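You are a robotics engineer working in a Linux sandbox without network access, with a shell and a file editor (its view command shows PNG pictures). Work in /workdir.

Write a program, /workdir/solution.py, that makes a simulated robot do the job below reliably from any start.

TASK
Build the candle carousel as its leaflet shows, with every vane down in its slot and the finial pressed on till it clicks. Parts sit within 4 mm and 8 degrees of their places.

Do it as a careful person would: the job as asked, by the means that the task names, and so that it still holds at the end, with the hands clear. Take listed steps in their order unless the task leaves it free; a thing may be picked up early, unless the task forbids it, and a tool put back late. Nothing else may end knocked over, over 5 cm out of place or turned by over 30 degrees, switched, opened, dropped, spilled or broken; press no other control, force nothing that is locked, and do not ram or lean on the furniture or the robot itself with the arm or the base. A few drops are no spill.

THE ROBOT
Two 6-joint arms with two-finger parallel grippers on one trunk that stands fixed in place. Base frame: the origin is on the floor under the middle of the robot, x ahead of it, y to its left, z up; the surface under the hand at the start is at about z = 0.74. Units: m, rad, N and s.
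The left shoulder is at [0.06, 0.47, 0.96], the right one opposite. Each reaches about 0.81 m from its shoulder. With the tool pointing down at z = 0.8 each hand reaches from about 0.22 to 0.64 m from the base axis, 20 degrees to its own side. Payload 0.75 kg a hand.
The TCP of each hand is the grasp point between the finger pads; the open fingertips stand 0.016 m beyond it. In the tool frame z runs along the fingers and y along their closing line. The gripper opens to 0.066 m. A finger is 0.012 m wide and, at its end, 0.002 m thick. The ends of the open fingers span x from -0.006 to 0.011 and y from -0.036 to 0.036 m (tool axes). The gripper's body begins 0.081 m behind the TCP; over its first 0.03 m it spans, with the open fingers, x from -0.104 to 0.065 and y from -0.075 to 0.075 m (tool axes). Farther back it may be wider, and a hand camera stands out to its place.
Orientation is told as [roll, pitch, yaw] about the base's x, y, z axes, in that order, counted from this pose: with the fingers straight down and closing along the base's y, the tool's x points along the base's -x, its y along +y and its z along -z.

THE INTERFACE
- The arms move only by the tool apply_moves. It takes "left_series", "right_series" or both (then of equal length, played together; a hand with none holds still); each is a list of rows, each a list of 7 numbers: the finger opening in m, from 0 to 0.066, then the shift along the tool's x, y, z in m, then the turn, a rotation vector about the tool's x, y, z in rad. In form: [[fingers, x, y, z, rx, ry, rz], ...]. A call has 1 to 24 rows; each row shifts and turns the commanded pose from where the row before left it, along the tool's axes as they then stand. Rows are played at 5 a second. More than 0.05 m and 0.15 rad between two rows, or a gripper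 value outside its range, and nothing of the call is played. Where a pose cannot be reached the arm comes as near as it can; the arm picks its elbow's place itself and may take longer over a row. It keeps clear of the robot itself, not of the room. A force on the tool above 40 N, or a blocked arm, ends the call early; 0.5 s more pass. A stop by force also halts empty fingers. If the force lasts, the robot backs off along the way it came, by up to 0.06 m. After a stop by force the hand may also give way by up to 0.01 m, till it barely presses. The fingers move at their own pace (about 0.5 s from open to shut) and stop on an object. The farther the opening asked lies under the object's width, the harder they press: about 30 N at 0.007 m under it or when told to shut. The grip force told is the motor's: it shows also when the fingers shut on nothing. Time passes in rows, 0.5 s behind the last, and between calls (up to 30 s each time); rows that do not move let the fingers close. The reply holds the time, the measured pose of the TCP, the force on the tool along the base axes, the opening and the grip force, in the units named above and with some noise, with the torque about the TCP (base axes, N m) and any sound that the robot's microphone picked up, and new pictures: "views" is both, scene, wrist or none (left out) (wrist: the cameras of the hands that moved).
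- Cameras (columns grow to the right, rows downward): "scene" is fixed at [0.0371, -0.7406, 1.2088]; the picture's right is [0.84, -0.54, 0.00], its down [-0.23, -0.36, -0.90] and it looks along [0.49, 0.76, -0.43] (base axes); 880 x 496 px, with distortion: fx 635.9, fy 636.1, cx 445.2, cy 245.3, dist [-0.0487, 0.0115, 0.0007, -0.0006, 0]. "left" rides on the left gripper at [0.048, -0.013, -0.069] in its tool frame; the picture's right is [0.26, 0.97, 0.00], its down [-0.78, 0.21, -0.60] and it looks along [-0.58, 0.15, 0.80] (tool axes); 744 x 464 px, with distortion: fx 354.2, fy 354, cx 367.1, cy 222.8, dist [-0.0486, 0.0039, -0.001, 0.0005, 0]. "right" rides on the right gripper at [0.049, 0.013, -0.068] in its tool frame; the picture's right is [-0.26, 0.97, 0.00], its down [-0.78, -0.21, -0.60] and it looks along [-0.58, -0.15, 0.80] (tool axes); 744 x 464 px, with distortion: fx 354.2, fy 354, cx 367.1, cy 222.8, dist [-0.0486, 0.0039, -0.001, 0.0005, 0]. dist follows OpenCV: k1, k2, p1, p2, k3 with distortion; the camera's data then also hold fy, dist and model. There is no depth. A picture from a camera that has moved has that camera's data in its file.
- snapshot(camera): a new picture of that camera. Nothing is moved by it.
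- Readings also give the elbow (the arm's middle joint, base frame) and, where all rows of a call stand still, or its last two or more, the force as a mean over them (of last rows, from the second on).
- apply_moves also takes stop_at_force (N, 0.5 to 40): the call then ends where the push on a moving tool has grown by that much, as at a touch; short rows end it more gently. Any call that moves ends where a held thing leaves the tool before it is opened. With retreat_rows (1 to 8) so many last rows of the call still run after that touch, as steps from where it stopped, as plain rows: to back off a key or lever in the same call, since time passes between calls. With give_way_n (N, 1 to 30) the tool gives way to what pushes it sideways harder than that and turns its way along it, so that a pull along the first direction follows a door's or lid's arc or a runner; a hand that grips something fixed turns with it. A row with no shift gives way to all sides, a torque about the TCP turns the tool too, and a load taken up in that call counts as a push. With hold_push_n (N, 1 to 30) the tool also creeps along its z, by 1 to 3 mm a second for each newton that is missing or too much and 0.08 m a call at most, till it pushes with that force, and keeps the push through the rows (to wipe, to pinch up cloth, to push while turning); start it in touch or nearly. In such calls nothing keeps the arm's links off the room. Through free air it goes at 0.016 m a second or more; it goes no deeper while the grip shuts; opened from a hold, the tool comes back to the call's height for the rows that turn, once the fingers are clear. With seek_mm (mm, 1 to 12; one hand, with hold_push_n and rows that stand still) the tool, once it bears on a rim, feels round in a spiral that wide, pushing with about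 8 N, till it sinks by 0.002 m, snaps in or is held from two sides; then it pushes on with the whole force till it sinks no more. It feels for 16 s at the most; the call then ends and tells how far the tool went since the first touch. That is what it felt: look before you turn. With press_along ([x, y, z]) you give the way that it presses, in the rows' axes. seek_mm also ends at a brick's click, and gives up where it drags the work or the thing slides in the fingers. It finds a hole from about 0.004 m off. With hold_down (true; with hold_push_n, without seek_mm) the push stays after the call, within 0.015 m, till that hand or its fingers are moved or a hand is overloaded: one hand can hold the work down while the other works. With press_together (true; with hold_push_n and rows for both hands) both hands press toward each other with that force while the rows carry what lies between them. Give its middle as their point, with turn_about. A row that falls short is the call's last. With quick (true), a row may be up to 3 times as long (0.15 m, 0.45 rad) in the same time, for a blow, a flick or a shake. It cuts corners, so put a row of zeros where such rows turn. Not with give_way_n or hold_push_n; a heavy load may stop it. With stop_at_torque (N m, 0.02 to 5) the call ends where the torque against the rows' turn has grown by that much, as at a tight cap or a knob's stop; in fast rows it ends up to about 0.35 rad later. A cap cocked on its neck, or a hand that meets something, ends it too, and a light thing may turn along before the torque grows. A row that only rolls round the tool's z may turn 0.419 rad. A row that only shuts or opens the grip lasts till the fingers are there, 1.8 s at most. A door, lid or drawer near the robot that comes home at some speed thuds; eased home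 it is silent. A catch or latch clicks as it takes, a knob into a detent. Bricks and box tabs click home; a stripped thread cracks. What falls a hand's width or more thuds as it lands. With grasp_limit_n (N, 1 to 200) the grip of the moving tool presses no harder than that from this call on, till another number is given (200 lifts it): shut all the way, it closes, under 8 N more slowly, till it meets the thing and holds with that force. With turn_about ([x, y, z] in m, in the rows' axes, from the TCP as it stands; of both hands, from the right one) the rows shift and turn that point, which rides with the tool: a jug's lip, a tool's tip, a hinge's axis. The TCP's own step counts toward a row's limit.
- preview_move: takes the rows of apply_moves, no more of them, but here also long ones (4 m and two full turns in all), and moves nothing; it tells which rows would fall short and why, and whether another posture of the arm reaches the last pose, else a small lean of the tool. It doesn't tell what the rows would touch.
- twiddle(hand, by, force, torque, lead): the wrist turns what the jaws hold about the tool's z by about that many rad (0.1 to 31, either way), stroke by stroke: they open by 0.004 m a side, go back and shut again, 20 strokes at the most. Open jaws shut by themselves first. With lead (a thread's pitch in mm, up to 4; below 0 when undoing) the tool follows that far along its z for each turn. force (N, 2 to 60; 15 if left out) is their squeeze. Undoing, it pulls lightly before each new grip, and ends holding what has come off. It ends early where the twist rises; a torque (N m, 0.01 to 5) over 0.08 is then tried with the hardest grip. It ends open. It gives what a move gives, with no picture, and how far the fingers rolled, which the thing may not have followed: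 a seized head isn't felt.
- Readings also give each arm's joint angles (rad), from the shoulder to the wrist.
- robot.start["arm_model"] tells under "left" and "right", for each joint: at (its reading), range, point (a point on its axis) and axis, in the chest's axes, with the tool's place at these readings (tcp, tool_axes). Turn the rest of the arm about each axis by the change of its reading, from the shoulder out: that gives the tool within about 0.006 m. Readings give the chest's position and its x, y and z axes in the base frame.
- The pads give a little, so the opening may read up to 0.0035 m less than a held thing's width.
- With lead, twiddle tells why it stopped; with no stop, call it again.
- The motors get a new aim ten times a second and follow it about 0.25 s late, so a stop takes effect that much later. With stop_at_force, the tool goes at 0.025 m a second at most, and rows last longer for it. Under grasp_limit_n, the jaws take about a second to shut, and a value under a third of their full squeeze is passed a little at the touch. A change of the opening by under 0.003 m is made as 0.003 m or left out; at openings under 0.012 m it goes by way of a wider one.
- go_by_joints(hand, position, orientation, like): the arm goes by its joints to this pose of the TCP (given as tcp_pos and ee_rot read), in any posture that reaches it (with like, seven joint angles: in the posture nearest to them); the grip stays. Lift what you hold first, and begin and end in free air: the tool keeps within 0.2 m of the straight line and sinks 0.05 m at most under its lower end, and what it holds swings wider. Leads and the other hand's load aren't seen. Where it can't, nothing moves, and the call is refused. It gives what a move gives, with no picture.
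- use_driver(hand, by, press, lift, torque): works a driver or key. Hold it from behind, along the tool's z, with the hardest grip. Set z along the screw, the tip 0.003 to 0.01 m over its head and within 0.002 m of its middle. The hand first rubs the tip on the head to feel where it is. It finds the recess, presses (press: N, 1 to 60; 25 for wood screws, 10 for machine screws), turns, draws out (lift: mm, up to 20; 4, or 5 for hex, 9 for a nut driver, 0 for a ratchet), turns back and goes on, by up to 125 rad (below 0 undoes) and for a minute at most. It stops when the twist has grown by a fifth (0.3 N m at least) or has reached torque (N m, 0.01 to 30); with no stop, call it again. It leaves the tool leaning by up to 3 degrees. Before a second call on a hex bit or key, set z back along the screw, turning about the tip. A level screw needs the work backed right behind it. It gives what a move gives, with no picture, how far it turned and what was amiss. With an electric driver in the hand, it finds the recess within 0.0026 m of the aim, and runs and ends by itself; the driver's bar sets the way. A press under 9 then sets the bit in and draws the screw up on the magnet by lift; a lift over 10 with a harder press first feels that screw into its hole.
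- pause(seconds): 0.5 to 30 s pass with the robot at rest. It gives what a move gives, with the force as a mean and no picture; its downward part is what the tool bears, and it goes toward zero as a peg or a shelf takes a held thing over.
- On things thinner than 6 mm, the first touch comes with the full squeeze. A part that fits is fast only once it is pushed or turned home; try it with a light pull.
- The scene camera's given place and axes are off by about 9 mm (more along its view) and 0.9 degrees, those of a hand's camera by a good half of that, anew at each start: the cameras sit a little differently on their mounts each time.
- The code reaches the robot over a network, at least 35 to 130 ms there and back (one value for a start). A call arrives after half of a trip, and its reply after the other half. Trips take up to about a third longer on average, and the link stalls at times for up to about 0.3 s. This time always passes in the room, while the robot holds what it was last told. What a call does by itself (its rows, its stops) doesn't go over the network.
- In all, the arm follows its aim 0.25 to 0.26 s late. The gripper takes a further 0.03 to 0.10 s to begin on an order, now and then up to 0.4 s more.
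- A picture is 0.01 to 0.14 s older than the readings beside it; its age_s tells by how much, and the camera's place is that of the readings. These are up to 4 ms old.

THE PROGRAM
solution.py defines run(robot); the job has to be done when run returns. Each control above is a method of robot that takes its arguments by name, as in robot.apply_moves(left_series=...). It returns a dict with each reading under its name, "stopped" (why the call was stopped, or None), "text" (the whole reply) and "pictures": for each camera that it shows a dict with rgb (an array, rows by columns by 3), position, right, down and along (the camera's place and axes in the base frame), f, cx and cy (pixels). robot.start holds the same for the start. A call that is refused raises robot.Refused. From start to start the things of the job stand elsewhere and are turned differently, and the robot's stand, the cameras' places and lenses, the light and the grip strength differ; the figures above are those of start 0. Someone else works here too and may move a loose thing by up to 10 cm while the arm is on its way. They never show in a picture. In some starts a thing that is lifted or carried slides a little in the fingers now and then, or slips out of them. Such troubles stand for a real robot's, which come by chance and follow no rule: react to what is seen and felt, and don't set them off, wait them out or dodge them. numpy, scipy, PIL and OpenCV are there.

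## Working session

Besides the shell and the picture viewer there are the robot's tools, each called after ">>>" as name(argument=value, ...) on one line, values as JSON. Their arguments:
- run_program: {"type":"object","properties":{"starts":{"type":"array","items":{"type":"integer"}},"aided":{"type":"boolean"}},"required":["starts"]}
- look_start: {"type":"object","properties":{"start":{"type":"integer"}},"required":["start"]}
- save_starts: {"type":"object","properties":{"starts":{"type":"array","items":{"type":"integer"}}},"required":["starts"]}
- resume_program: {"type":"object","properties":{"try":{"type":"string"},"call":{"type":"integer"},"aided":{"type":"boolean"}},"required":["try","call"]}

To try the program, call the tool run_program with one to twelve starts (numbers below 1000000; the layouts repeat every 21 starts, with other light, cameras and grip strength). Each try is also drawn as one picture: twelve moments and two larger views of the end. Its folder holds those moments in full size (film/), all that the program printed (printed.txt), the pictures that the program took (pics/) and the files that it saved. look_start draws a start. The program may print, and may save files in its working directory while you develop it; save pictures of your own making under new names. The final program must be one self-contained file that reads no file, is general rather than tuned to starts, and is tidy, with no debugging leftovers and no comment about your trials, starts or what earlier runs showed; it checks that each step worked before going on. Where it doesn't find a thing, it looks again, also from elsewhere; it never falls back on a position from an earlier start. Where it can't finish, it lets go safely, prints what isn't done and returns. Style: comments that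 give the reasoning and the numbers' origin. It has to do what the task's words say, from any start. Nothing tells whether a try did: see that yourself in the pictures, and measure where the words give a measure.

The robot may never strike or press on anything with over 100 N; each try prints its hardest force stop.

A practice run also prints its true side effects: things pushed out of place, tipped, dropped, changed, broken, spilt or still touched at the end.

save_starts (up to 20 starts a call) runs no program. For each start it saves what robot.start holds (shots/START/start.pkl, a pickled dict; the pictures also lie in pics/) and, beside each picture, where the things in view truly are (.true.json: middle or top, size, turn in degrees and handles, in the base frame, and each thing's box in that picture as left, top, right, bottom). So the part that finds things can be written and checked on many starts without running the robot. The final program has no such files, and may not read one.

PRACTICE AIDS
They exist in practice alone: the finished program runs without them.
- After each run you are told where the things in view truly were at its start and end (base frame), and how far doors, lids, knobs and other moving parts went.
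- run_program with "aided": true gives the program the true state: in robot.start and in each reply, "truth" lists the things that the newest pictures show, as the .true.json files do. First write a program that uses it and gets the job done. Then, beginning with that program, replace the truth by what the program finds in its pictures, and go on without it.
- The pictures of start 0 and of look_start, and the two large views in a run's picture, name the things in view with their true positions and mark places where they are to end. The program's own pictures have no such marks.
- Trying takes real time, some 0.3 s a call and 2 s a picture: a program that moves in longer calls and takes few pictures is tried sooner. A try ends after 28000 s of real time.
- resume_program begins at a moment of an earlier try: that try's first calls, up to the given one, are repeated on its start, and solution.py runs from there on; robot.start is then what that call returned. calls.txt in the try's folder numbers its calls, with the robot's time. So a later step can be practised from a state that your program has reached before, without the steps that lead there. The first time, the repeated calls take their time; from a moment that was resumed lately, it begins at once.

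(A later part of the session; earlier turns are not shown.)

```bash
cd /workdir; cat src/70_room.py src/60_rig.py
```

```text
# ---------------------------------------------------------------------------------------------
# Keeping clear of things
# ---------------------------------------------------------------------------------------------

NEVER = 1e3      # the cost of what cannot be done
ROOMY = .016     # clearances are not worked out beyond this
HOME = {hand: np.array([0, -.39, 1.75, 0, 1.3, 0]) for hand in HANDS}


class Solids:
    """The convex pieces of placed shapes, given as (shape, pose)."""

    def __init__(self, placed):
        self.placed = list(placed)
        self.planes = np.vstack([shape.planes @ inv(T) for shape, T in self.placed]).astype(np.float32)
        bounds = np.array([(P.min(0), P.max(0)) for shape, T in self.placed for P in (apply(T, h) for h in shape.hulls)])
        self.low, self.high = np.float32(bounds[:, 0]), np.float32(bounds[:, 1])

    def gap(self, shape, T, most=ROOMY):
        """How far a shape in each of the poses T stays from these solids."""
        if len(T) > 250:
            return np.concatenate([self.gap(shape, T[k:k + 250], most) for k in range(0, len(T), 250)])
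        points, centres, radii = shape.bunches
        gaps, centres, reach = np.full(len(T), most), np.float32(apply(T, centres)), np.float32(radii[:, None] + most)
        low, high = centres - reach, centres + reach
        # Boxes round all poses, then round each pose and each bunch, sort out what is far away.
        k = np.nonzero(((self.low < high.max((0, 1), initial=-9)) & (self.high > low.min((0, 1), initial=9))).all(1))[0]
        i, j = np.nonzero(((self.low[k] < high.max(1)[:, None]) & (self.high[k] > low.min(1)[:, None])).all(2))
        j, b = np.nonzero(((self.low[k := k[j], None] < high[i]) & (self.high[k, None] > low[i])).all(2))
        i, planes = i[j], self.planes[k[j]]
        near = ((planes[..., :3] @ centres[i, b, :, None])[..., 0] + planes[..., 3]).max(1) < reach[b, 0]
        i, b, planes = i[near], b[near], planes[near] @ np.float32(T[i[near]])
        np.minimum.at(gaps, i, (planes[..., :3] @ np.float32(points[b]).transpose(0, 2, 1) + planes[..., 3:]).max(1).min(1))
        return gaps

    def least_gap(self, parts):
        """The least gap of several shapes, given as (shape, poses, margin), for each set of poses."""
        gaps = np.full(len(parts[0][1]), ROOMY)
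        for shape, T, margin in parts:
            alive = gaps > -4 * MM
            gaps[alive] = np.minimum(gaps[alive], self.gap(shape, T[alive], ROOMY + margin) - margin)
        return gaps


def gripper_parts(T, opening):
    """The margins make up for the spacing of the feelers, and for what the model leaves out."""
    return [(finger, F, 0.) for finger, F in finger_poses(T, opening)] + [(PALM, T, 5 * MM)]


def arm_parts(hand, q, opening, load=None):
    frames = link_frames(hand, q)
    return (gripper_parts(frames[-1], opening) + [(link, frames[k], 12 * MM) for k, link in LINKS.items()]
            + ([(load.shape, frames[-1] @ load.T, 0.)] if load else []))


def awkwardness(arm, q):
    """The cost of postures. They keep some way from the joints' ends, from a stretched elbow and
    a straight wrist (where rows are ambiguous), and from folding the bracket onto the forearm."""
    read = q - arm.offsets
    spare = np.minimum(read - JOINT_LOW, JOINT_HIGH - read) - (.04, .008, .04, .08, .05, .08)
    fold = 2 - .35 * np.maximum(-np.cos(q[..., 5]), 0) - read[..., 4]
    slack = np.stack([spare.min(-1), read[..., 2] - .38, read[..., 4] - .16, fold], -1)
    cost = (np.maximum(1 - slack / (.12, .35, .3, .15), 0) ** 2).sum(-1) + .03 * (q[..., 3] ** 2 + q[..., 5] ** 2)
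    return np.where(slack.min(-1) > 0, cost, NEVER)


def tightness(gap, brush=0.):
    """The cost of a small clearance. At a high price, it may fall short of the least by `brush`."""
    lack = .8 * MM - gap
    return np.where(lack < brush, 2.5 * np.maximum(1 - gap / (7 * MM), 0) ** 2 + 4 * (lack > 0), NEVER)


LEVERS = np.array([.5, .55, .45, .2, .22, .13])


def travel(a, b):
    """About how far the hand goes between postures, from each joint's usual lever."""
    return norm((b - a) * LEVERS)


def find_way(arm, start, goal, solids, opening, load, caution):
    """Postures that lead clear of the solids, and their clearances (a lazy roadmap); None if none do."""
    hand = arm.hand

    def gaps(q):
        return solids.least_gap(arm_parts(hand, q, opening, load))

    # Near a tight end the way may be as tight, but it has to open out from there.
    ends = np.array([start, goal])
    end_gaps = np.minimum(gaps(ends), ROOMY) - 1.5 * MM

    def wanted(q):
        return np.minimum((end_gaps + .12 * caution * travel(q[:, None], ends)).min(1), .004 + .008 * caution)

    def leg(a, b):
        q = np.linspace(a, b, int(travel(a, b) / .008) + 2)[1:]
        gap = gaps(q)
        return q, gap, q[gap < wanted(q)]

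    legs = {(0, 1): leg(start, goal)}
    if not len(legs[0, 1][2]):
        return legs[0, 1][:2]
    nodes = ends
    for count in (120, 300):
        along = np.clip(DICE.uniform(-.6, 1.6, (count, 1)), 0, 1)
        T = forward(hand, start + along * (goal - start) + DICE.normal(size=(count, 6)) * DICE.random((count, 1)) ** 3
                    * (.25, .1, .1, .6, .4, .6))
        # Ways mostly open upwards, towards the shoulder, or back along the fingers; often in just one of these.
        back, up, out = np.maximum(DICE.uniform(-.5, 1, (3, count, 1)), 0) ** 1.5
        away = back * unit(SHOULDER[hand] - T[:, :3, 3]) * (.2, .2, 0) + .25 * up * EZ - .08 * out * T[:, :3, 2]
        q = np.vstack([HOME[hand], inverse(hand, shift(away) @ T)])
        q = q[awkwardness(arm, q) < NEVER]
        if load and count < 300:
            # A load had best not be carried back beyond the table's edge, where it could fall to the floor.
            q = q[forward(hand, q)[:, 0, 3] > min(.36, *forward(hand, ends)[:, 0, 3])]
        nodes = np.vstack([nodes, q[gaps(q) >= wanted(q)]])
        lengths = travel(nodes[:, None], nodes) + 1e-6
        costs = lengths + .04

        def give_up(a, b):
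            """Drop a blocked leg, and put off those that pass near the place where it was blocked."""
            blocked = legs[a, b][2]
            d = travel(nodes, blocked[len(blocked) // 2])
            foot = ((d[:, None] ** 2 - d ** 2) / lengths + lengths) / 2
            nearest = np.clip(foot, 0, lengths)
            costs[:] += .1 * np.exp(-(d[:, None] ** 2 + nearest * (nearest - 2 * foot)) / .07 ** 2)
            costs[a, b] = np.inf

        for a, b in [ab for ab in legs if len(legs[ab][2])]:
            give_up(a, b)
        for _ in range(count):
            before, chain = csgraph.dijkstra(costs, indices=0, return_predecessors=True)[1], [1]
            while chain[0] > 0:
                chain.insert(0, before[chain[0]])
            if chain[0] < 0:
                break
            for a, b in zip(chain, chain[1:]):
                if (a, b) not in legs:
                    legs[a, b] = leg(nodes[a], nodes[b])
                if len(legs[a, b][2]):
                    give_up(a, b)
                    break
            else:
                return [np.concatenate([legs[ab][k] for ab in zip(chain, chain[1:])]) for k in (0, 1)]
    return None


def paced(start, q, gaps):
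    """One posture for each row: slow at the ends, at corners (which the lag cuts) and where it is tight."""
    q, gaps = np.vstack([start, q]), np.r_[gaps[0], gaps]
    steps = np.maximum(travel(q[:-1], q[1:]), 1e-9)
    way, s = np.diff(q, axis=0) / steps[:, None], np.r_[0, np.cumsum(steps)]
    bend = np.r_[2, travel(way[:-1], way[1:]), 2]
    speed = np.minimum(np.clip(2.6 * gaps, .006, .042), .004 + .006 / (bend + .1))
    speed[1:] = np.minimum(speed[1:], .13 / np.maximum(norm(way[:, 3:]) + abs(way[:, :3]).sum(1) / 2, 1e-6))
    speed = np.sqrt((speed ** 2 + 2 * .008 * abs(s[:, None] - s)).min(1))
    rows = np.r_[0, np.cumsum(2 * steps / (speed[:-1] + speed[1:]))]
    at = np.linspace(0, rows[-1], int(rows[-1]) + 2)[1:]
    return np.stack([np.interp(at, rows, column) for column in q.T], 1)
# ---------------------------------------------------------------------------------------------
# Driving the soft arms
# ---------------------------------------------------------------------------------------------

OPEN = .066
JOINT_SIGNS = {'left': np.array([-1, 1, 1, -1, 1, -1]), 'right': np.ones(6)}


def read_joints(reply, hand):
    """The joint angles; the TCP's place, which is read more finely, sharpens them."""
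    q = np.delete(reply[hand + '_joint angles'], 2) * JOINT_SIGNS[hand]
    T, told, J = forward(hand, q), read_pose(reply, hand), jacobian(hand, q)
    weighted = J.T / np.array([.1 * MM] * 3 + [.0012] * 3) ** 2
    return q + np.linalg.solve(weighted @ J + np.eye(6) / .0005 ** 2,
                               weighted @ np.r_[told[:3, 3] - T[:3, 3], rotvec(told @ inv(T))])


def gravity_levers(hand, q):
    """Roughly the torque (kg m) with which the arm's own weight turns each joint."""
    frames = link_frames(hand, q)
    levers = np.zeros(6)
    for last, mass, place in ((1, .8, (.02, 0, .2)), (2, .8, (0, 0, .15)), (5, 1., (-.02, 0, .09))):
        centre = apply(frames[last], np.array(place))
        for j in range(last + 1):
            levers[j] -= mass * cross(frames[j][:3, JOINT_AXES[j]], centre - frames[j][:3, 3])[2]
    return levers


class Arm:
    """Book-keeping for one arm. Joint angles are as read; `aim` is what the motors were told.

    Friction holds each joint until its aim is some way ahead of it. That lead is the sag under
    the arm's weight plus or minus the play, and a joint lands off it by the scatter. The
    figures come from step responses; what they miss is learnt as the arm moves."""

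    SAG = np.array([0, -.030, -.009, -.03, -.05, 0])
    PLAY = np.array([.003, .0106, .0055, .002, .0035, .004])
    PLAY_BY_LOAD = np.array([0, .0105, 0, 0, 0, 0])
    SCATTER = np.array([.0009, .002, .0025, .003, .0025, .0035])
    STIFFNESS = np.array([43, 265, 227, 78, 37, 10.])   # N m for each radian of lead

    def __init__(self, hand, calibration):
        self.hand, self.calibration = hand, calibration
        self.grip, self.stance, self.gain = OPEN, None, np.ones(3)
        self.aim, self.command, self.aim_known = None, None, False
        self.learnt = {1: np.zeros(6), -1: np.zeros(6)}

    @property
    def offsets(self):
        return self.calibration.offsets[self.hand]

    def lead(self, q, way=0):
        """How far ahead the aim must be to move each joint up (1), down (-1) or hold it (0)."""
        load = gravity_levers(self.hand, q)
        return (self.SAG * load + way * (self.PLAY + self.PLAY_BY_LOAD * abs(load))
                + (1 + way) / 2 * self.learnt[1] + (1 - way) / 2 * self.learnt[-1])

    def learn(self, end, ways):
        """Correct the leads by how a move has ended. A free move ends within 6 mm and 17 mrad; beyond
        that the arm has met something, or the robot has cut rows short, and the aim is in doubt."""
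        miss = between(forward(self.hand, end), forward(self.hand, self.stance.q))
        self.aim_known &= bool(norm(miss[:3]) < 6 * MM and norm(miss[3:]) < .017)
        for way, learnt in self.learnt.items() if self.aim_known else ():
            learnt[:] = np.clip(learnt + (ways == way) * .2 * np.clip(end - self.stance.q, -.005, .005), -.008, .008)

    def take_aim(self, aim, known):
        self.aim, self.command, self.aim_known = aim, forward(self.hand, aim), known

    def rows(self, aims):
        """The rows that lead from the present aim through the given ones."""
        rows = []
        for aim in np.clip(aims, JOINT_LOW + .002, JOINT_HIGH - .002):
            step = between(self.command, forward(self.hand, aim))
            parts = int(max(norm(step[:3]) / .045, norm(step[3:]) / .135)) + 1
            for T in forward(self.hand, np.linspace(self.aim, aim, parts + 1)[1:]):
                # Rows are rounded on their way. Each makes up for the last, or the errors would add up.
                step = between(self.command, T)
                step = np.r_[step[:3].round(4), step[3:].round(3)]
                rows.append([float(self.grip)] + step.tolist())
                self.command = self.command @ twist(step)
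            self.aim = np.array(aim)
        return rows

    def aims(self, path):
        """Aims that make the joints run along a path, and the way that each has gone last."""
        aims, way, turned_at = [], np.zeros(6), self.stance.q
        for q, ahead in zip(path, np.vstack([path[1:], path[-1:]])):
            # A joint is driven once it has a noticeable way to go, here or in the next row.
            driven = abs(ahead - turned_at) > .0004
            way = np.where(driven, np.sign(ahead - turned_at), way)
            turned_at = np.where(driven, q, turned_at)
            aims.append(np.where(way, q + self.lead(q, way), self.aim))
        return aims, way

    def smoothed(self, aims, way):
        """The robot renews its motors' aims only once they are 1 mm or 9 mrad off, and then with a
        jerk. Short steps keep the jerks small, and a quiver of the last joint keeps them coming."""
        steps = np.vstack([np.linspace(a, b, int(abs(b - a).max() / .004) + 2)[1:] for a, b in zip([self.aim] + aims, aims)])
        steps[:-1, 5] += .012 * way * (-1) ** np.arange(len(steps) - 1, 0, -1)
        return steps


class Trouble(Exception):
    """Something didn't go as planned; the step is taken up again from what is seen then."""


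class Rig:
    """Both arms and their cameras, in the calibrated frame."""

    def __init__(self, robot):
        self.robot, self.calibration, self.snaps = robot, Calibration(), 0
        self.arms = {hand: Arm(hand, self.calibration) for hand in HANDS}
        self.note(robot.start)
        for arm in self.arms.values():
            arm.take_aim(arm.stance.q + arm.lead(arm.stance.q), False)

    def listen(self, reply):
        self.snaps += any(word in str(reply.get('heard')) for word in ('snap', 'click'))
        return reply

    def note(self, reply):
        self.reply = self.listen(reply)
        for hand, arm in self.arms.items():
            q = read_joints(reply, hand)
            arm.stance = Stance(hand, q, reply[hand + '_opening'], self.calibration.tool(hand, q))

    @property
    def stances(self):
        return {hand: arm.stance for hand, arm in self.arms.items()}

    def tool(self, hand):
        return self.arms[hand].stance.T

    def joints(self, hand):
        return self.arms[hand].stance.q + self.calibration.offsets[hand]

    def fix_aim(self, hand):
        """Rows only change the aim; where it isn't known, this sets it to hold the arm as it is."""
        arm = self.arms[hand]
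        if not arm.aim_known:
            aim = arm.stance.q + arm.lead(arm.stance.q)
            T = forward(hand, aim)
            angles = Rotation.from_matrix((T @ POINTING_DOWN)[:3, :3]).as_euler('xyz')
            try:
                self.note(self.robot.go_by_joints(hand=hand, position=T[:3, 3].tolist(), orientation=angles.tolist(),
                                                  like=list(self.reply[hand + '_joint angles'])))
                arm.take_aim(aim, not self.reply['stopped'])
            except self.robot.Refused:
                pass

    def play(self, aims, **options):
        """Send aims to one hand or both; it is a trouble if they don't run to their end."""
        rows = {hand: self.arms[hand].rows(aims[hand]) for hand in aims}
        count = max(map(len, rows.values()))
        rows = {h: r + [[float(self.arms[h].grip)] + [0.] * 6] * (count - len(r)) for h, r in rows.items()}
        for k in range(0, count, 24):
            try:
                self.note(self.robot.apply_moves(**{h + '_series': r[k:k + 24] for h, r in rows.items()}, **options))
                fault = self.reply['stopped'] or next(
                    (line for line in self.reply['text'].splitlines() if 'short' in line or 'reach' in line), None)
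            except self.robot.Refused as refusal:
                fault = 'a move was refused (%s)' % refusal
            if fault:
                # The robot then goes on from where it has got to.
                for hand in rows:
                    self.arms[hand].take_aim(self.arms[hand].stance.q, False)
                raise Trouble(fault)

    def follow(self, paths, learn=True, fine=False):
        """Run along paths of true joint angles; then take the lead off, or the joints creep on."""
        aims, ways, ends = {}, {}, {}
        for hand, path in paths.items():
            self.fix_aim(hand)
            arm, path = self.arms[hand], path - self.calibration.offsets[hand]
            (aims[hand], ways[hand]), ends[hand] = arm.aims(path), path[-1]
            aims[hand] += [aims[hand][-1], np.where(ways[hand], path[-1] + arm.lead(path[-1]), arm.aim)]
            if fine:
                aims[hand] = arm.smoothed(aims[hand], ways[hand][5] or 1)
        self.play(aims)
        for hand in paths if learn else ():
            self.arms[hand].learn(ends[hand], ways[hand])

    def straight(self, hand, goal, step, **options):
        """Move the tool along a straight line, in steps that shorten towards its end."""
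        start = self.tool(hand)
        way = between(start, goal)
        count = max(norm(way[:3]), .15 * norm(way[3:])) / step
        path = inverse(hand, blend(start, goal, np.sin(np.linspace(0, np.pi / 2, int(1.5 * count) + 3)[1:])))
        if abs(np.diff(np.vstack([self.joints(hand), path]), axis=0)).max() > .7:
            raise Trouble('the arm cannot follow a straight line here')
        self.follow({hand: path}, **options)

    def arc(self, hand, point):
        """How a point on the tool moves for each radian of the shoulder."""
        return jacobian(hand, self.joints(hand), apply(self.tool(hand), point))[:3, 1]

    def settle(self, hand, goal, point, within, tries, height=1., lever=.012):
        """Correct the last millimetres till a point on the tool is at its place; gives what is left.

        Each correction drives only those joints that gain more than their own scatter costs.
        Errors along the shoulder's arc count by the factor `height`, turns by `lever`."""
        arm, errors = self.arms[hand], [np.inf] * 3
        for attempt in range(tries + 1):
            T, arc = self.tool(hand), unit(self.arc(hand, point))
            scale = np.diag([1, 1, 1, lever, lever, lever])
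            scale[:3, :3] -= (1 - height) * np.outer(arc, arc)
            error = scale @ np.r_[apply(goal, point) - apply(T, point), rotvec(goal @ inv(T))]
            errors.append(norm(error))
            # A large error that three corrections haven't lessened means that something is in the way.
            if errors[-1] < within or attempt == tries or min(errors[-3:]) > max(2.5 * MM, .7 * errors[-4]):
                return errors[-1]
            J = scale @ jacobian(hand, self.joints(hand), apply(T, point))
            chosen = np.array(list(itertools.product((0, 1), repeat=6)))[1:]
            Jc = J * chosen[:, None]
            steps = np.linalg.solve(Jc.transpose(0, 2, 1) @ Jc + 1e-4 * np.eye(6), (error @ Jc)[..., None])[..., 0]
            costs = norm(error - steps @ J.T) ** 2 + .7 * (norm(Jc * arm.SCATTER) ** 2).sum(1)
            self.follow({hand: self.joints(hand) + np.outer((.5, 1), steps[costs.argmin()])}, fine=True)

    def sink(self, hand, point, depth, **options):
        """Lower a point on the tool by the shoulder alone, so that no other joint's scatter comes in."""
        fractions = np.linspace(0, 1, int(abs(depth) / (1.5 * MM)) + 3)[1:]
        turns = np.outer(fractions, np.eye(6)[1] * -depth / self.arc(hand, point)[2])
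        self.follow({hand: self.joints(hand) + turns}, fine=True, **options)

    def press(self, hand, goal, point, force):
        """Push a point on the tool straight down. An aim that simply lay below it would push the soft
        arm sideways too; so each joint is given the lead that makes its own share of the force."""
        self.fix_aim(hand)
        arm, q = self.arms[hand], inverse(hand, goal)
        J = jacobian(hand, q, apply(goal, point))
        way = -np.sign(np.linalg.inv(J)[:, 2]) * (force > 0)
        aim = q - arm.offsets + arm.lead(q, way) - force * J[2] / arm.STIFFNESS
        self.play({hand: list(np.linspace(arm.aim, aim, 8)[1:]) + [aim] * 3})

    def fingers(self, hand, opening, **options):
        arm = self.arms[hand]
        arm.grip = float(np.clip(opening, 0, OPEN))
        self.play({hand: [arm.aim] * 2}, **options)
        return arm.stance.opening

    def look(self, *hands):
        return [self.view(hand, self.listen(self.robot.snapshot(camera=hand))['pictures'][hand]) for hand in hands]

    def view(self, hand, picture):
        view = View(picture, hand, self.stances, self.calibration.eyes, self.arms[hand].gain)
        self.arms[hand].gain = view.gain
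        return view
```

```bash
cd /workdir; cat dev/sh.sh; dev/sh.sh 026_start27 745 935 | cut -c1-190 | head -150
```

```text
#!/bin/bash
# RUN a b
awk -v a=$2 -v b=$3 '$1>=a && $1<=b' /workdir/runs/$1/log.txt | grep -v "${4:-zzzz}" | awk '{$2="";print}' | sed 's/\] \[[^]]*\]\( \[[^]]*\]\)*$/]/' | cut -c1-140 | awk '{k=$1; if(k==p && $2=="fit"){c++; if(c>1){last=$0; next}} else {if(last!="")print "  .."last; last=""; c=0}; p=k; print}'
745  straight r [ 0.4 -0. -0.3] F [ 2.8 0.9 -1.6] o 13.3
747  fit l 2 vane 0.71/250 [ 0.5 2.2 0.1 -0.8 -0.7 -1.7]
747  fit l 2 vane 0.70/250 [ 0.1 -0.1 -0.9 -2.7 -1.5 -0.1]
  ..747  fit l 2 vane 0.70/250 [ 0.2 0. -1. -2.6 -1.5 -0.1]
747  mount vane left [ 8.5 14.7 22. ] tilt 9
754  fit l 2 vane 0.76/141 d1.3 hub 0.78/654 d0.7 rel [ 7.6 15.1 50.6 1.9 3.5 59.6]
754  fit l 2 hub 0.79/653 [-0. 0. 0. 0.1 0.1 0. ]
  ..754  fit l 2 vane 0.77/143 d0.2 hub 0.78/655 d0.0 rel [ 7.6 15.1 50.8 1.8 3.7 59.6]
755  straight l [-1.3 0.8 -1.2] F [ 2.4 -3.2 -0.1] o 6.5
764  settle l 9 0.95 [ 0.2 -0.7 -2.5]
766  fit l 2 vane 0.76/138 d0.1 hub 0.77/631 d1.2 rel [11.3 13.7 36.8 1. 1.8 60. ]
774  settle l 8 0.65 [-0.4 0.2 -2. ]
776  fit l 2 vane 0.72/146 d0.1 hub 0.77/623 d0.3 rel [ 8.6 14.8 37.3 1.4 2. 60.3]
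777  sink 8.2 [ 0.7 -0.6 -6.5] F [ 5.1 -3.4 0.9]
779  fit l 2 vane 0.72/137 d0.5 hub 0.74/586 d0.8 rel [ 8.7 13.9 31.9 2.8 1.3 58.9]
780  straight l [-0.1 -0.4 1.6] F [ 16.3 -13.5 7.9] o 6.5
782  fit l 2 vane 0.71/117 d0.2 hub 0.73/549 d0.6 rel [ 8.4 14. 22.8 2.2 -0.7 59.9]
783  fingers l 15.7->16.3 0.0
784  straight l [-1.1 -0.5 4. ] F [-3.6 2.3 -1.9] o 16.3
786  fit l 2 hub 0.61/628 [-0.2 -0.3 -0.5 -2.1 -0.2 1.3]
786  fit l 2 hub 0.58/624 [-0.1 -0.1 0.2 -0.3 0.2 -0.2]
  ..786  fit l 2 vane 0.23/85 d0.8 hub 0.64/627 d0.0 rel [11.3 16. 27.7 1.8 2.8 56.4]
786  NOT mounted vane [ 2.5 -1.8 5.7 2.8 1.5 -3.6] 0.23
786  forget vane [438.3 25.6 948.6]
786  TROUBLE the vane does not sit in its place ['bring', 'run']
819  detect 13 missing ['vane']
862  detect 30 missing ['vane']
862  detect 30 vane 0.71 [575.5 525.1 764.3] up -0.98 missing []
862  pick vane left [586.8 381.7 747.5] up [ 0.2 -1. -0. ] w 2.2 cost 1.5 tilt 25 skew 0 at [68.3 -0.9 11.4]
865  fingers l 13.0->13.3 0.1
867  fit l 1 vane 0.99/97 [ 1.5 -0. 0.1 -2.2 -1. 3.1]
867  fit l 1 vane 0.98/101 [ 0.2 -0.1 -0.1 -0.1 -0.2 0.4]
869  fit l 2 vane 0.95/270 [ 1.6 -2.4 -0.8 -0.4 0.5 -1.5]
869  fit l 1 vane 0.95/168 [ 0. -0. -0. -0. -0. 0.]
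871  settle l 2 0.60 [0.2 0. 0.1]
872  straight l [ 0.6 0.4 -0.7] F [-2.2 0.5 -2.1] o 13.3
877  settle l 5 0.65 [0.5 0.3 0.2]
878  fingers l 0.0->1.1 32.9
879  straight l [ 1.8 -0.3 0. ] F [ 4.2 -1.2 -1.9] o 1.1
880  fit l 1 vane 0.90/82 [ 0.2 -0.9 0.6 0.1 0.3 1.6]
880  handover left [341.5 -96.9 845.7] w 6.2 at [ 2.8 0. 10.9]
883  fingers r 66.0->66.1 0.0
887  fit r 2 vane 0.87/178 [-0.7 0.3 -0. -1.5 0.5 -0.9]
888  fingers r 20.2->19.8 0.0
892  fit r 3 vane 0.88/288 [-0.4 0.2 0.1 -0.1 0.1 -0.2]
893  straight r [-1.5 -0.7 0.4] F [-2. 0.3 -1.4] o 19.8
894  settle r 1 0.68 [ 0.2 0.6 -0. ]
895  fingers r 0.0->6.1 32.8
896  fingers l 13.0->13.3 0.0
897  straight l [-0.6 -1.1 2.2] F [ 1.6 -0.4 -1.1] o 13.3
899  fit r 2 vane 0.73/228 [ 0.5 1.1 -0.8 0.5 0.7 0.2]
899  fit r 2 vane 0.73/232 [-0. 0. -0.1 -0.4 -0. -0.2]
  ..899  fit r 2 vane 0.74/230 [-0. 0. -0.2 -0.4 -0.1 -0.2]
899  handover right [378.3 -32.2 909.4] w 2.2 at [32.9 0.4 12.1]
903  fingers l 66.0->66.1 0.0
907  fit l 2 vane 0.82/186 [-0.1 -0. -0.1 -0.3 -0.5 0.7]
908  fingers l 19.0->18.6 0.1
912  fit l 3 vane 0.82/352 [ 0.1 -0. -0.5 0.2 0.1 0.1]
915  settle l 3 1.64 [ 0.1 -1.1 1.1]
916  straight l [-2.2 -0.8 -2.3] F [ 0.4 0.2 -3.2] o 18.6
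920  settle l 4 0.65 [ 0.2 0.6 -0.2]
921  fingers l 0.0->1.1 33.2
922  fingers r 14.9->14.8 0.0
923  straight r [-0.6 -0.2 0.8] F [-5.8 -1.9 -0.1] o 14.8
925  fit l 2 vane 0.77/270 [-0.2 0. 0.5 -0.3 0.8 -0.9]
925  mount vane left [-17. 0. 22.] tilt 76
933  fit l 2 vane 0.80/210 d0.3 hub 0.10/699 d1.2 rel [-15.6 1.1 45.2 5. 3.5 178. ]
933  fit l 2 hub 0.10/707 [-1.1 -1.2 0.6 0.5 -0.6 2. ]
  ..933  fit l 2 vane 0.80/208 d0.0 hub 0.64/746 d0.6 rel [15.3 8.2 46. 3. -1.9 37.9]
933  TROUBLE the vane has slid in the fingers ['bring', 'run', 'approach']
933  mount vane left [ 8.5 14.7 22. ] tilt 76
```

```bash
cd /workdir; cat dev/harness.py | head -170; cat dev/showm.py
```

```text
"""Development wrapper: logs, checkpoints, stored views."""
import os;os.environ['OMP_NUM_THREADS']=os.environ['OPENBLAS_NUM_THREADS']='1'
import sys,time,pickle,traceback,glob,io
sys.path.insert(0,'/workdir/dev')
import sol
from sol import *
np.set_printoptions(precision=1,suppress=True,linewidth=220)
KNOWN={('kind',n):k for n,k in KINDS.items()};KNOWN.update({('shape',n):k.shape for n,k in KINDS.items()})
for n_,sh_ in (('vane rack',Shape(Solid(ORANGE, box((-12, 12), (-90, 90), (0, 16)), 2))),('taper rack',Shape(Solid(ORANGE, box((-15, 15), (-95, 95), (0, 14)), 2)))):
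    KNOWN['shape',n_]=sh_;KNOWN['kind',n_]=Kind(n_,sh_,1,2,fixed=True)
IDS={id(v):k for k,v in KNOWN.items()}
class Rec:
    def __init__(s,robot,n=0): s._r=robot;s.start=robot.start;s.Refused=robot.Refused;s.n=n;s.t=robot.start.get('t',0);s.truth=None
    def __getattr__(s,k):
        def f(**kw):
            s.n+=1;r=getattr(s._r,k)(**kw);s.t=r.get('t',s.t)
            if r.get('truth'): s.truth=r['truth']
            t=r.get('text','');x=[l for l in t.splitlines() if any(w in l.lower() for w in('sound','heard','click','thud','short','left the tool'))]
            if r.get('stopped') or x: log('   !',k,r.get('stopped'),x)
            return r
        return f
class P(pickle.Pickler):
    def persistent_id(s,o): return ('robot',) if isinstance(o,Rec) else IDS.get(id(o))
def dump(o,f):
    with open(f,'wb') as h: P(h).dump(o)
def undump(f,robot=None):
    class U(pickle.Unpickler):
        def persistent_load(s,k): return robot if k==('robot',) else KNOWN[k]
    return U(open(f,'rb')).load()
def _gs(s):
    d={k:v for k,v in s.__dict__.items() if k!='smooth'};d['rgb']=cv2.imencode('.png',d['rgb'])[1];return d
def _ss(s,d):
    s.__dict__.update(d)
    if s.rgb.ndim<3: s.rgb=cv2.imdecode(s.rgb,1)
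View.__getstate__=_gs;View.__setstate__=_ss
R=None;LOG=None
def log(*a,show=False):
    global LOG
    if LOG is None: LOG=open('log.txt','w')
    print('%4d %4.0f'%(R.n,R.t) if R else '',*a,file=LOG,flush=True)
    if show: print('%d %.0f'%(R.n,R.t),*a,flush=True)
def mm(x): return np.r_[x[:3]*1e3,x[3:]/DEG]
def wrapm(cls,name):
    def deco(f):
        orig=getattr(cls,name);setattr(cls,name,lambda self,*a,**k:f(orig,self,*a,**k))
    return deco
STATE={'m':0}
@wrapm(Watch,'measure')
def _(orig,s,views,spreads,hand,*a,**k):
    b0={b:b.T for b in spreads};STATE['m']+=1;nm='m_%04d.pkl'%R.n
    P_=orig(s,views,spreads,hand,*a,**k)
    o=' '.join('%s %.2f/%d %s'%(b.kind.name,b.match,b.points,mm(between(T,b.T))) for b,T in b0.items())
    if len(b0)>1:
        X=[b.pose(s.rig.stances) for b in b0];o=o[:0]+' '.join('%s %.2f/%d d%.1f'%(b.kind.name,b.match,b.points,norm(between(T,b.T)[:3])*1e3) for b,T in b0.items())+' rel %s'%mm(between(X[1],X[0]))
    st=[mm(between(x.T,T))[:3] for x,T in P_.items() if isinstance(x,Stance) and x is not s.arms[hand].stance]
    log('   fit',hand[0],len(views),o,*st)
    dump((views,list(spreads),s.things,{x:T for x,T in P_.items() if isinstance(x,Stance)},b0,spreads),nm);return P_
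@wrapm(Rig,'settle')
def _(orig,s,hand,goal,point,*a,**k):
    n=R.n;r=orig(s,hand,goal,point,*a,**k);log('   settle',hand[0],R.n-n,'%.2f'%(r*1e3),(apply(s.tool(hand),point)-apply(goal,point))*1e3);return r
@wrapm(Rig,'sink')
def _(orig,s,hand,point,depth,**k):
    p=apply(s.tool(hand),point);orig(s,hand,point,depth,**k);log('   sink %.1f'%(depth*1e3),(apply(s.tool(hand),point)-p)*1e3,'F',np.array(s.reply[hand+'_ft_force']))
@wrapm(Rig,'straight')
def _(orig,s,hand,goal,*a,**k):
    orig(s,hand,goal,*a,**k);log('   straight',hand[0],(s.tool(hand)-goal)[:3,3]*1e3,'F',np.array(s.reply[hand+'_ft_force']),'o %.1f'%(s.reply[hand+'_opening']*1e3))
@wrapm(Rig,'fingers')
def _(orig,s,hand,o,**k):
    r=orig(s,hand,o,**k);log('   fingers',hand[0],'%.1f->%.1f'%(o*1e3,r*1e3),s.reply[hand+'_grasp_force']);return r
@wrapm(Hands,'pick')
def _(orig,s,part,hand,grip,T):
    log(' pick',part.kind.name,hand,part.T[:3,3]*1e3,'up',part.T[2,:3],'w %.1f cost %.1f tilt %.0f skew %.0f'%(grip.width[0]*1e3,grip.cost[0],np.arccos(-T[2,2])/DEG,norm(between(grip.G[0],grip.open_at[0])[3:])/DEG),'at',apply(grip.G[0],PADS)*1e3);return orig(s,part,hand,grip,T)
@wrapm(Hands,'hand_over')
def _(orig,s,part,T,held,taken):
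    checkpoint(s);log(' handover',part.hand,T[:3,3]*1e3,'w %.1f'%(taken.width[0]*1e3),'at',apply(taken.G[0],PADS)*1e3);return orig(s,part,T,held,taken)
@wrapm(Mounting,'run')
def _(orig,s):
    checkpoint(s.job);log(' mount',s.part.kind.name,s.hand,s.seat[:3,3]*1e3,'tilt %.0f'%(np.arccos(-s.tool_at(0)[2,2])/DEG));return orig(s)
@wrapm(Job,'confirm')
def _(orig,s,step,part,*a):
    seats=s.free_seats(step);r=orig(s,step,part,*a);T=inv(s.support(step).T)@part.T;log(' mounted' if r else ' NOT mounted',part.kind.name,mm(between(step.nearest(seats,T),T)),'%.2f'%part.match);return r
@wrapm(Job,'recover')
def _(orig,s,t):
    log(traceback.format_exc(limit=-3).replace('/workdir/dev/','')[-420:] if 0 else '',' TROUBLE',t,[f.name for f in traceback.extract_tb(t.__traceback__) if f.name not in('_','<lambda>')][1:]);checkpoint(s,'tr');STATE['t']=STATE.get('t',0)+1
    if STATE['t']>STATE.get('most',99): raise RuntimeError('enough')
    import contextlib
    with contextlib.redirect_stdout(io.StringIO()): return orig(s,t)
@wrapm(Hands,'put_down')
def _(orig,s,part):
    log(' put down',part.kind.name,part.hand);return orig(s,part)
@wrapm(Watch,'forget')
def _(orig,s,b):
    orig(s,b);log(' forget',b.kind.name,s.lost[-1].middle*1e3)
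@wrapm(Job,'bring')
def _(orig,s,*a):
    checkpoint(s);return orig(s,*a)
@wrapm(Watch,'detect')
def _(orig,s,views,P_,least):
    dump((views,s.things,P_,least),'d_%04d.pkl'%R.n);n=len(s.things);orig(s,views,P_,least);log(' detect',len(views),' '.join('%s %.2f'%(b.kind.name[:4],b.match)+(' %s up %.2f'%(b.T[:3,3]*1e3,b.T[2,2]) if n else '') for b in s.things[n:]),'missing',s.missing())
@wrapm(Rig,'press')
def _(orig,s,hand,goal,point,F):
    orig(s,hand,goal,point,F);log('   press',F,'F',np.array(s.reply[hand+'_ft_force']),(s.tool(hand)-goal)[:3,3]*1e3,'snaps',s.snaps)
@wrapm(Job,'inspect')
def _(orig,s):
    checkpoint(s);log(' inspect');return orig(s)
Rig.snaps=0
MOVES=[]
@wrapm(Rig,'follow')
def _(orig,s,paths,**k):
    pre={h:(s.arms[h].stance.q.copy(),s.arms[h].aim.copy(),{w:v.copy() for w,v in s.arms[h].learnt.items()},s.arms[h].aims(p-s.arms[h].offsets)) for h,p in paths.items()}
    orig(s,paths,**k)
    for h,p in paths.items():
        a=s.arms[h];q0,a0,L,(aims,way)=pre[h]
        MOVES.append(dict(n=R.n,h=h,q0=q0,a0=a0,L=L,aims=np.array(aims),way=way,path=p-a.offsets,q=a.stance.q,aim=a.aim,learn=k.get('learn',True),grip=a.grip))
def checkpoint(job,name='ck'):
    rp=job.rig.reply;job.rig.reply={k:v for k,v in rp.items() if k!='pictures' and k not in HANDS and k!='scene'};dump(job,name+'_%04d.pkl'%R.n);job.rig.reply=rp
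def start(robot):
    """-> job, resumed"""
    global R
    if robot.start.get('t',0)>1:
        run,n=open('/workdir/resume.txt').read().split();R=Rec(robot,int(n));job=undump('/workdir/runs/%s/ck_%04d.pkl'%(run,int(n)),R)
        log('resume; tcp diff',[(np.array(robot.start[h+'_tcp_pos'])-job.rig.reply[h+'_tcp_pos'])*1e3 for h in HANDS] if 'left_tcp_pos' in robot.start else '-');return job,True
    R=Rec(robot);return Job(R),False
def guarded(f):
    t=time.process_time()
    try: f()
    except Exception as e: log(traceback.format_exc(limit=-4));log('FAILED',repr(e),show=True)
    pickle.dump(MOVES,open('moves.pkl','wb'));log('cpu %.0f'%(time.process_time()-t),show=True)
def upgrade(job):
    """checkpoints from before context 10"""
    if not hasattr(job,'zones'):
        job.zones=surroundings(*job.mat,np.zeros((0,3)))[1];job.fetches=6*(len(job.mounted)==1)
    if not job.all_of('racks'):
        job.things=[b for b in job.things if 'rack' not in b.kind.name]+[Body(RACKS,upright(job.base.T),kind=KINDS['racks'])]
    return job
_und=undump
def undump(f,robot=None):
    o=_und(f,robot);return upgrade(o) if isinstance(o,Job) else o
from harness import *
from tools import overlay,sheet
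def loadm(run,n): return undump('/workdir/runs/%s/m_%04d.pkl'%(run,n))
if __name__=='__main__':
    run=sys.argv[1];ims=[];lab=[];full='f' in sys.argv
    for n in [int(a) for a in sys.argv[2:] if a.isdigit()]:
        views,bodies,things,T,b0,sp=loadm(run,n)
        if len(bodies)>1:
            P=[b.pose(views[0].stances) for b in bodies];print(n,mm(between(P[1],P[0])))
        for v in views:
            b=bodies[0];c=v.project(apply(b.pose(v.stances),np.array([[0,0,0.]])))[0].astype(int);c=np.clip(c,(150,110),(594,354))
            ims.append(overlay(v,bodies,T,1 if full else 2.3,box=[0,0,744,464] if full else [c[0]-150,c[1]-110,c[0]+150,c[1]+110],gain=1.4));lab.append('%d %s'%(n,v.hand))
    sheet(ims,2,labels=lab)
```

```bash
cd /workdir; ./py dev/showm.py 026_start27 782 786; ls runs/026_start27 | grep -v "^m_" | tr '\n' ' '
```

```text
782 [ 8.35 14.04 22.83  2.21 -0.67 59.95]
786 [11.32 16.03 27.68  1.78  2.83 56.4 ]
calls.txt ck_0044.pkl ck_0055.pkl ck_0092.pkl ck_0105.pkl ck_0132.pkl ck_0144.pkl ck_0163.pkl ck_0180.pkl ck_0199.pkl ck_0216.pkl ck_0237.pkl ck_0256.pkl ck_0278.pkl ck_0294.pkl ck_0300.pkl ck_0311.pkl ck_0325.pkl ck_0360.pkl ck_0372.pkl ck_0394.pkl ck_0409.pkl ck_0442.pkl ck_0455.pkl ck_0480.pkl ck_0495.pkl ck_0515.pkl ck_0530.pkl ck_0550.pkl ck_0567.pkl ck_0590.pkl ck_0603.pkl ck_0630.pkl ck_0642.pkl ck_0669.pkl ck_0683.pkl ck_0702.pkl ck_0721.pkl ck_0747.pkl ck_0786.pkl ck_0862.pkl ck_0880.pkl ck_0899.pkl ck_0925.pkl ck_0933.pkl ck_1007.pkl ck_1082.pkl ck_1157.pkl ck_1163.pkl ck_1185.pkl ck_1198.pkl ck_1218.pkl ck_1242.pkl ck_1249.pkl ck_1335.pkl ck_1410.pkl ck_1436.pkl ck_1456.pkl ck_1540.pkl ck_1548.pkl ck_1569.pkl ck_1582.pkl ck_1601.pkl ck_1621.pkl d_0044.pkl d_0300.pkl d_0819.pkl d_0862.pkl d_1185.pkl d_1569.pkl film film.png log.txt moves.pkl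 pics printed.txt solution.py tr_0294.pkl tr_0311.pkl tr_0721.pkl tr_0786.pkl tr_0933.pkl tr_1007.pkl tr_1082.pkl tr_1157.pkl tr_1249.pkl tr_1335.pkl tr_1410.pkl tr_1540.pkl tr_1629.pkl 
```

View /workdir/v/a.png

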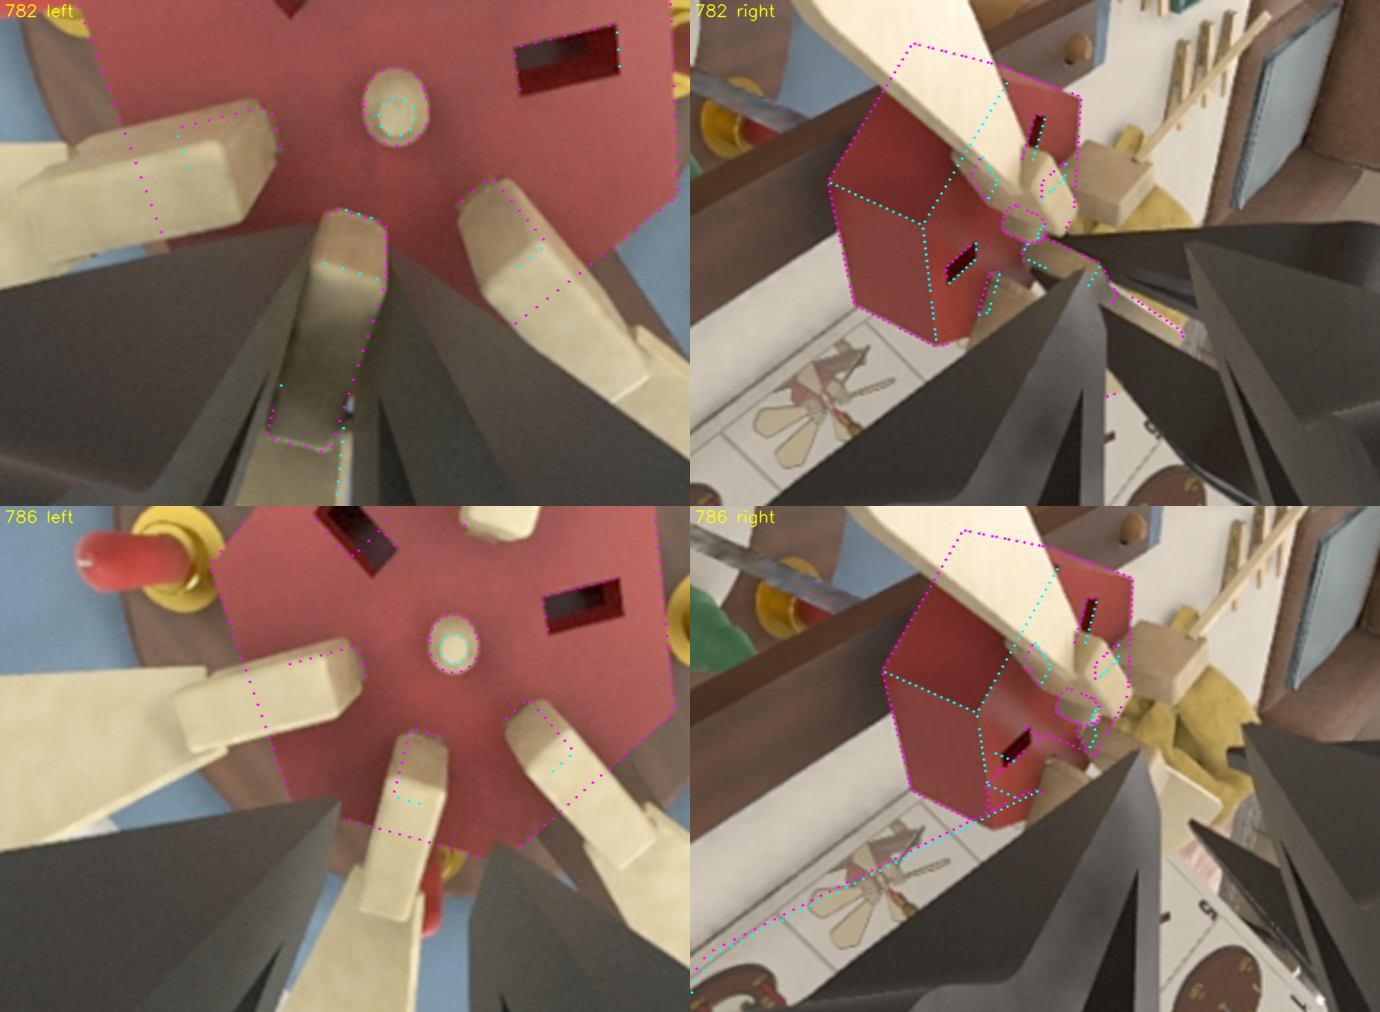

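```bash
cd /workdir; cat src/50_fit.py
```

```text
# ---------------------------------------------------------------------------------------------
# Fitting known shapes to the edges in pictures
# ---------------------------------------------------------------------------------------------

class Body:
    """A shape and its pose: in the room, or in the tool frame of the hand that holds it."""

    def __init__(self, shape, T, hand=None, kind=None):
        self.shape, self.T, self.hand, self.kind = shape, T, hand, kind
        self.match = self.merit = self.points = 0.

    @property
    def middle(self):
        return apply(self.T, self.shape.middle)

    @property
    def evidence(self):
        """Each border point that was found speaks for the pose, each other one against it."""
        return self.points * (self.match - .5)

    def pose(self, stances):
        return self.T if self.hand is None else stances[self.hand].T @ self.T


def sample(image, uv):
    """Bilinear values of an image at any array of pixel positions."""
    flat = uv.reshape(-1, 2).astype(np.float32)
    rows = np.concatenate([flat, np.zeros((-len(flat) % 1024 or 1024 * (not len(flat)), 2), np.float32)])
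    values = cv2.remap(image, rows.reshape(-1, 1024, 2), None, cv2.INTER_LINEAR, borderMode=cv2.BORDER_REPLICATE)
    return values.reshape((-1,) + image.shape[2:])[:len(flat)].reshape(uv.shape[:-1] + image.shape[2:])


def unhidden(P, eye, placed):
    """Which points the eye sees past the placed shapes, given as (shape, pose, margin)."""
    seen = np.ones(len(P), bool)
    if len(P):
        rays = P - eye
        towards = unit(rays.mean(0))
        cone, depth = angle_between(rays, towards).max(), norm(rays).max()
        for shape, T, margin in placed:
            middle = apply(T, shape.middle) - eye
            radius = shape.radius + max(margin, 0)
            if norm(middle) > radius and (norm(middle) - radius > depth or
                                          angle_between(middle, towards) > cone + np.arcsin(radius / norm(middle))):
                continue
            back = inv(T)
            seen[seen] = ~shape.hides(apply(back, P[seen]), apply(back, eye), margin)
    return seen


class Outline:
    """The edges of a placed shape that a view shows, as points with their normals in the picture."""

    def __init__(self, view, camera, shape, T, screens=(), spacing=3.):
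        eye = camera[:3, 3]
        P, along, out, colour, border = shape.outline(apply(inv(T), eye))
        to_camera = inv(camera) @ T
        C = apply(to_camera, P)
        uv = view.pixels(C)
        run = view.pixels(apply(to_camera, P + .1 * MM * along)) - uv
        normal = unit(run[:, ::-1] * [1, -1])
        normal *= np.sign(((view.pixels(apply(to_camera, P + .1 * MM * out)) - uv) * normal).sum(1) + 1e-12)[:, None]
        # Points lie about 1.5 mm apart on the shape; thin them out to the spacing in pixels.
        share = np.minimum(15 * norm(run) / spacing, 1) * view.contains(uv, 4) * (C[:, 2] > .01)
        keep = np.nonzero(np.diff(np.floor(np.cumsum(np.r_[.5, share]))) > 0)[0]
        keep = keep[unhidden(apply(T, P[keep]), eye, [(shape, T, -.12 * MM)])]
        self.in_picture = len(keep)
        keep = keep[unhidden(apply(T, P[keep]), eye, screens)]
        self.P, self.uv, self.normal = P[keep], uv[keep], normal[keep]
        self.colour, self.border = colour[keep].astype(int), border[keep]
        if shape is TREE and len(keep):
            # From above, a tier has the next one behind it; green on green shows no better than an inner edge.
            inside, beside = apply(inv(T), eye), self.P + .7 * MM * unit(out[keep])
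            self.border &= ~shape.hides(beside + .06 * unit(beside - inside), inside)

    def search(self, view, reach):
        """The three most likely edges across each point, within so many pixels."""
        s = np.arange(-2 * reach - 4, 2 * reach + 5) / 2
        line = self.uv[:, None] + s[:, None] * self.normal[:, None]
        side = self.normal[:, None, ::-1] * [1, -1]
        profile = np.mean([sample(view.smooth, line + k * side) for k in (-1, 0, 1)], 0)
        slope = norm(profile[:, 4:-2] - profile[:, 2:-4])
        before, peak, after = slope[:, :-2], slope[:, 1:-1], slope[:, 2:]
        weight = ((peak >= before) & (peak > after)) * np.maximum(peak - 2.5, 0) / (peak + 10)
        place = s[4:-4] + .25 * (after - before) / np.maximum(2 * peak - before - after, 1e-3)
        # A border has the shape's colour on its inner side, and mostly another one outside.
        alike = likeness(profile, self.colour[:, None])
        inside, outside = alike[:, :-8], alike[:, 8:]
        weight *= np.where(self.border[:, None], (.15 + .85 * inside) * (1 - .5 * outside),
                           .05 + .45 * np.maximum(inside, outside))
        best = np.argsort(-weight, 1)[:, :3]
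        self.offsets, self.weights = np.take_along_axis(place, best, 1), np.take_along_axis(weight, best, 1)


def fit(views, spreads, scenery=(), reach=6, anchor=None, riders=()):
    """Move bodies onto their edges in the views.

    `spreads` tells for each body how far off it may be, along and about its own axes (or gives
    the covariance). `riders` are pairs of a further body and the one that it helps to place;
    those in `scenery` only hide things. The arms are allowed the calibration's rest, except for
    the stance `anchor`: the result then holds for that arm as it stands. Each body gets `points`,
    the number of border points looked for on it and its riders, `match`, the share of them found,
    and `merit`, which also counts inner edges. Gives the fitted poses of bodies and stances."""
    leaders = {body: body for body in spreads} | dict(riders)
    bodies = list(leaders)
    stances = list(dict.fromkeys(v.stances[h] for v in views for h in [v.hand] + [b.hand for b in bodies] if h))
    slot = {item: slice(6 * k, 6 * k + 6) for k, item in enumerate([*spreads, *stances])}
    pairs = list(itertools.product(views, bodies))
    # Between the two arms more is left than between two stances of one.
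    rests = [Calibration.REST * (1 if anchor is None else 0 if s is anchor else 1.5 if s.hand == anchor.hand else 5)
             for s in stances]
    # Blur and glare make a thing look a little fatter or thinner; that is one more unknown for each view.
    spread = np.concatenate([np.zeros(6 * len(spreads))] + rests + [np.full(len(pairs), .25)]) + 1e-7
    x, prior = np.zeros(len(spread)), np.diag(spread ** -2)
    for body, given in spreads.items():
        prior[slot[body], slot[body]] = np.linalg.inv(np.diag(given ** 2 + 1e-14) if given.ndim == 1 else given)

    def poses():
        moves = twist(x[:6 * len(slot)].reshape(-1, 6))
        T = {item: item.T @ move for item, move in zip(slot, moves)}
        return T | {rider: T[leader] @ inv(leader.T) @ rider.T for rider, leader in riders}

    def placed(view, body, T):
        if body.hand is None:
            return T.get(body, body.T)
        holder = view.stances[body.hand]
        return T.get(holder, holder.T) @ T.get(body, body.T)

    rounds = [(r, (r / 1.5, r / 2, r / 3)) for r in (reach, reach // 2) if r > 4 + 2 * (r < reach)]
    rounds += [(4, (2.5, 1.8, 1.3)), (2, (1., .8, .7, .7))]
    for reach, widths in rounds:
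        T, outlines = poses(), []
        for view, body in pairs:
            screens = view.grippers() + [(b.shape, placed(view, b, T), .4 * MM)
                                         for b in dict.fromkeys(bodies + list(scenery)) if b is not body]
            outline = Outline(view, T[view.stances[view.hand]] @ view.eyes[view.hand], body.shape,
                              placed(view, body, T), screens)
            outline.search(view, reach)
            outlines.append(outline)
        for width in widths:
            T, H, g = poses(), prior, prior @ x
            for k, ((view, body), outline) in enumerate(zip(pairs, outlines), 6 * len(slot)):
                if not len(outline.P):
                    continue
                own = view.stances[view.hand]
                camera, at = T[own] @ view.eyes[view.hand], placed(view, body, T)
                P = apply(at, outline.P)
                C = apply(inv(camera), P)
                moved = ((view.pixels(C) - outline.uv) * outline.normal).sum(1) + x[k] * outline.border
                miss = moved[:, None] - outline.offsets
                likely = outline.weights * np.exp(-.5 * (miss / width) ** 2)
                outline.found = (outline.weights * (abs(miss) < 1.2)).max(1)
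                share = likely / (likely.sum(1, keepdims=True) + .06)
                weight = share.sum(1)
                miss = (share * miss).sum(1) / np.maximum(weight, 1e-9)
                pull = np.stack([((view.pixels(C + 1e-6 * e) - view.pixels(C)) * outline.normal).sum(1)
                                 for e in np.eye(3)], 1) * 1e6 @ camera[:3, :3].T
                J = np.zeros((len(P), len(x)))
                J[:, k] = outline.border
                movers = [(leaders[body], placed(view, leaders[body], T), 1), (own, T[own], -1)]
                if body.hand:
                    movers.append((view.stances[body.hand], T[view.stances[body.hand]], 1))
                for item, F, sign in movers:
                    J[:, slot[item]] += sign * np.c_[pull @ F[:3, :3], cross(P - F[:3, 3], pull) @ F[:3, :3]]
                # Riders have some play, so they only tip the scales.
                weighted = J.T * weight / width ** 2 * (1 if body in spreads else .08)
                H, g = H + weighted @ J, g + weighted @ miss
            x -= np.linalg.solve(H, g)
    T = poses()
    for body in spreads:
        found, border = np.hstack([np.zeros((2, 0))] + [[np.minimum(o.found / .22, 1), o.border] for (_, b), o
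                                                        in zip(pairs, outlines) if leaders[b] is body and len(o.P)])
        body.T, body.points, body.match = T[body], border.sum(), found @ border / max(border.sum(), 1)
        body.merit = body.match + .15 * np.log(1 + found.sum())
    return T
```

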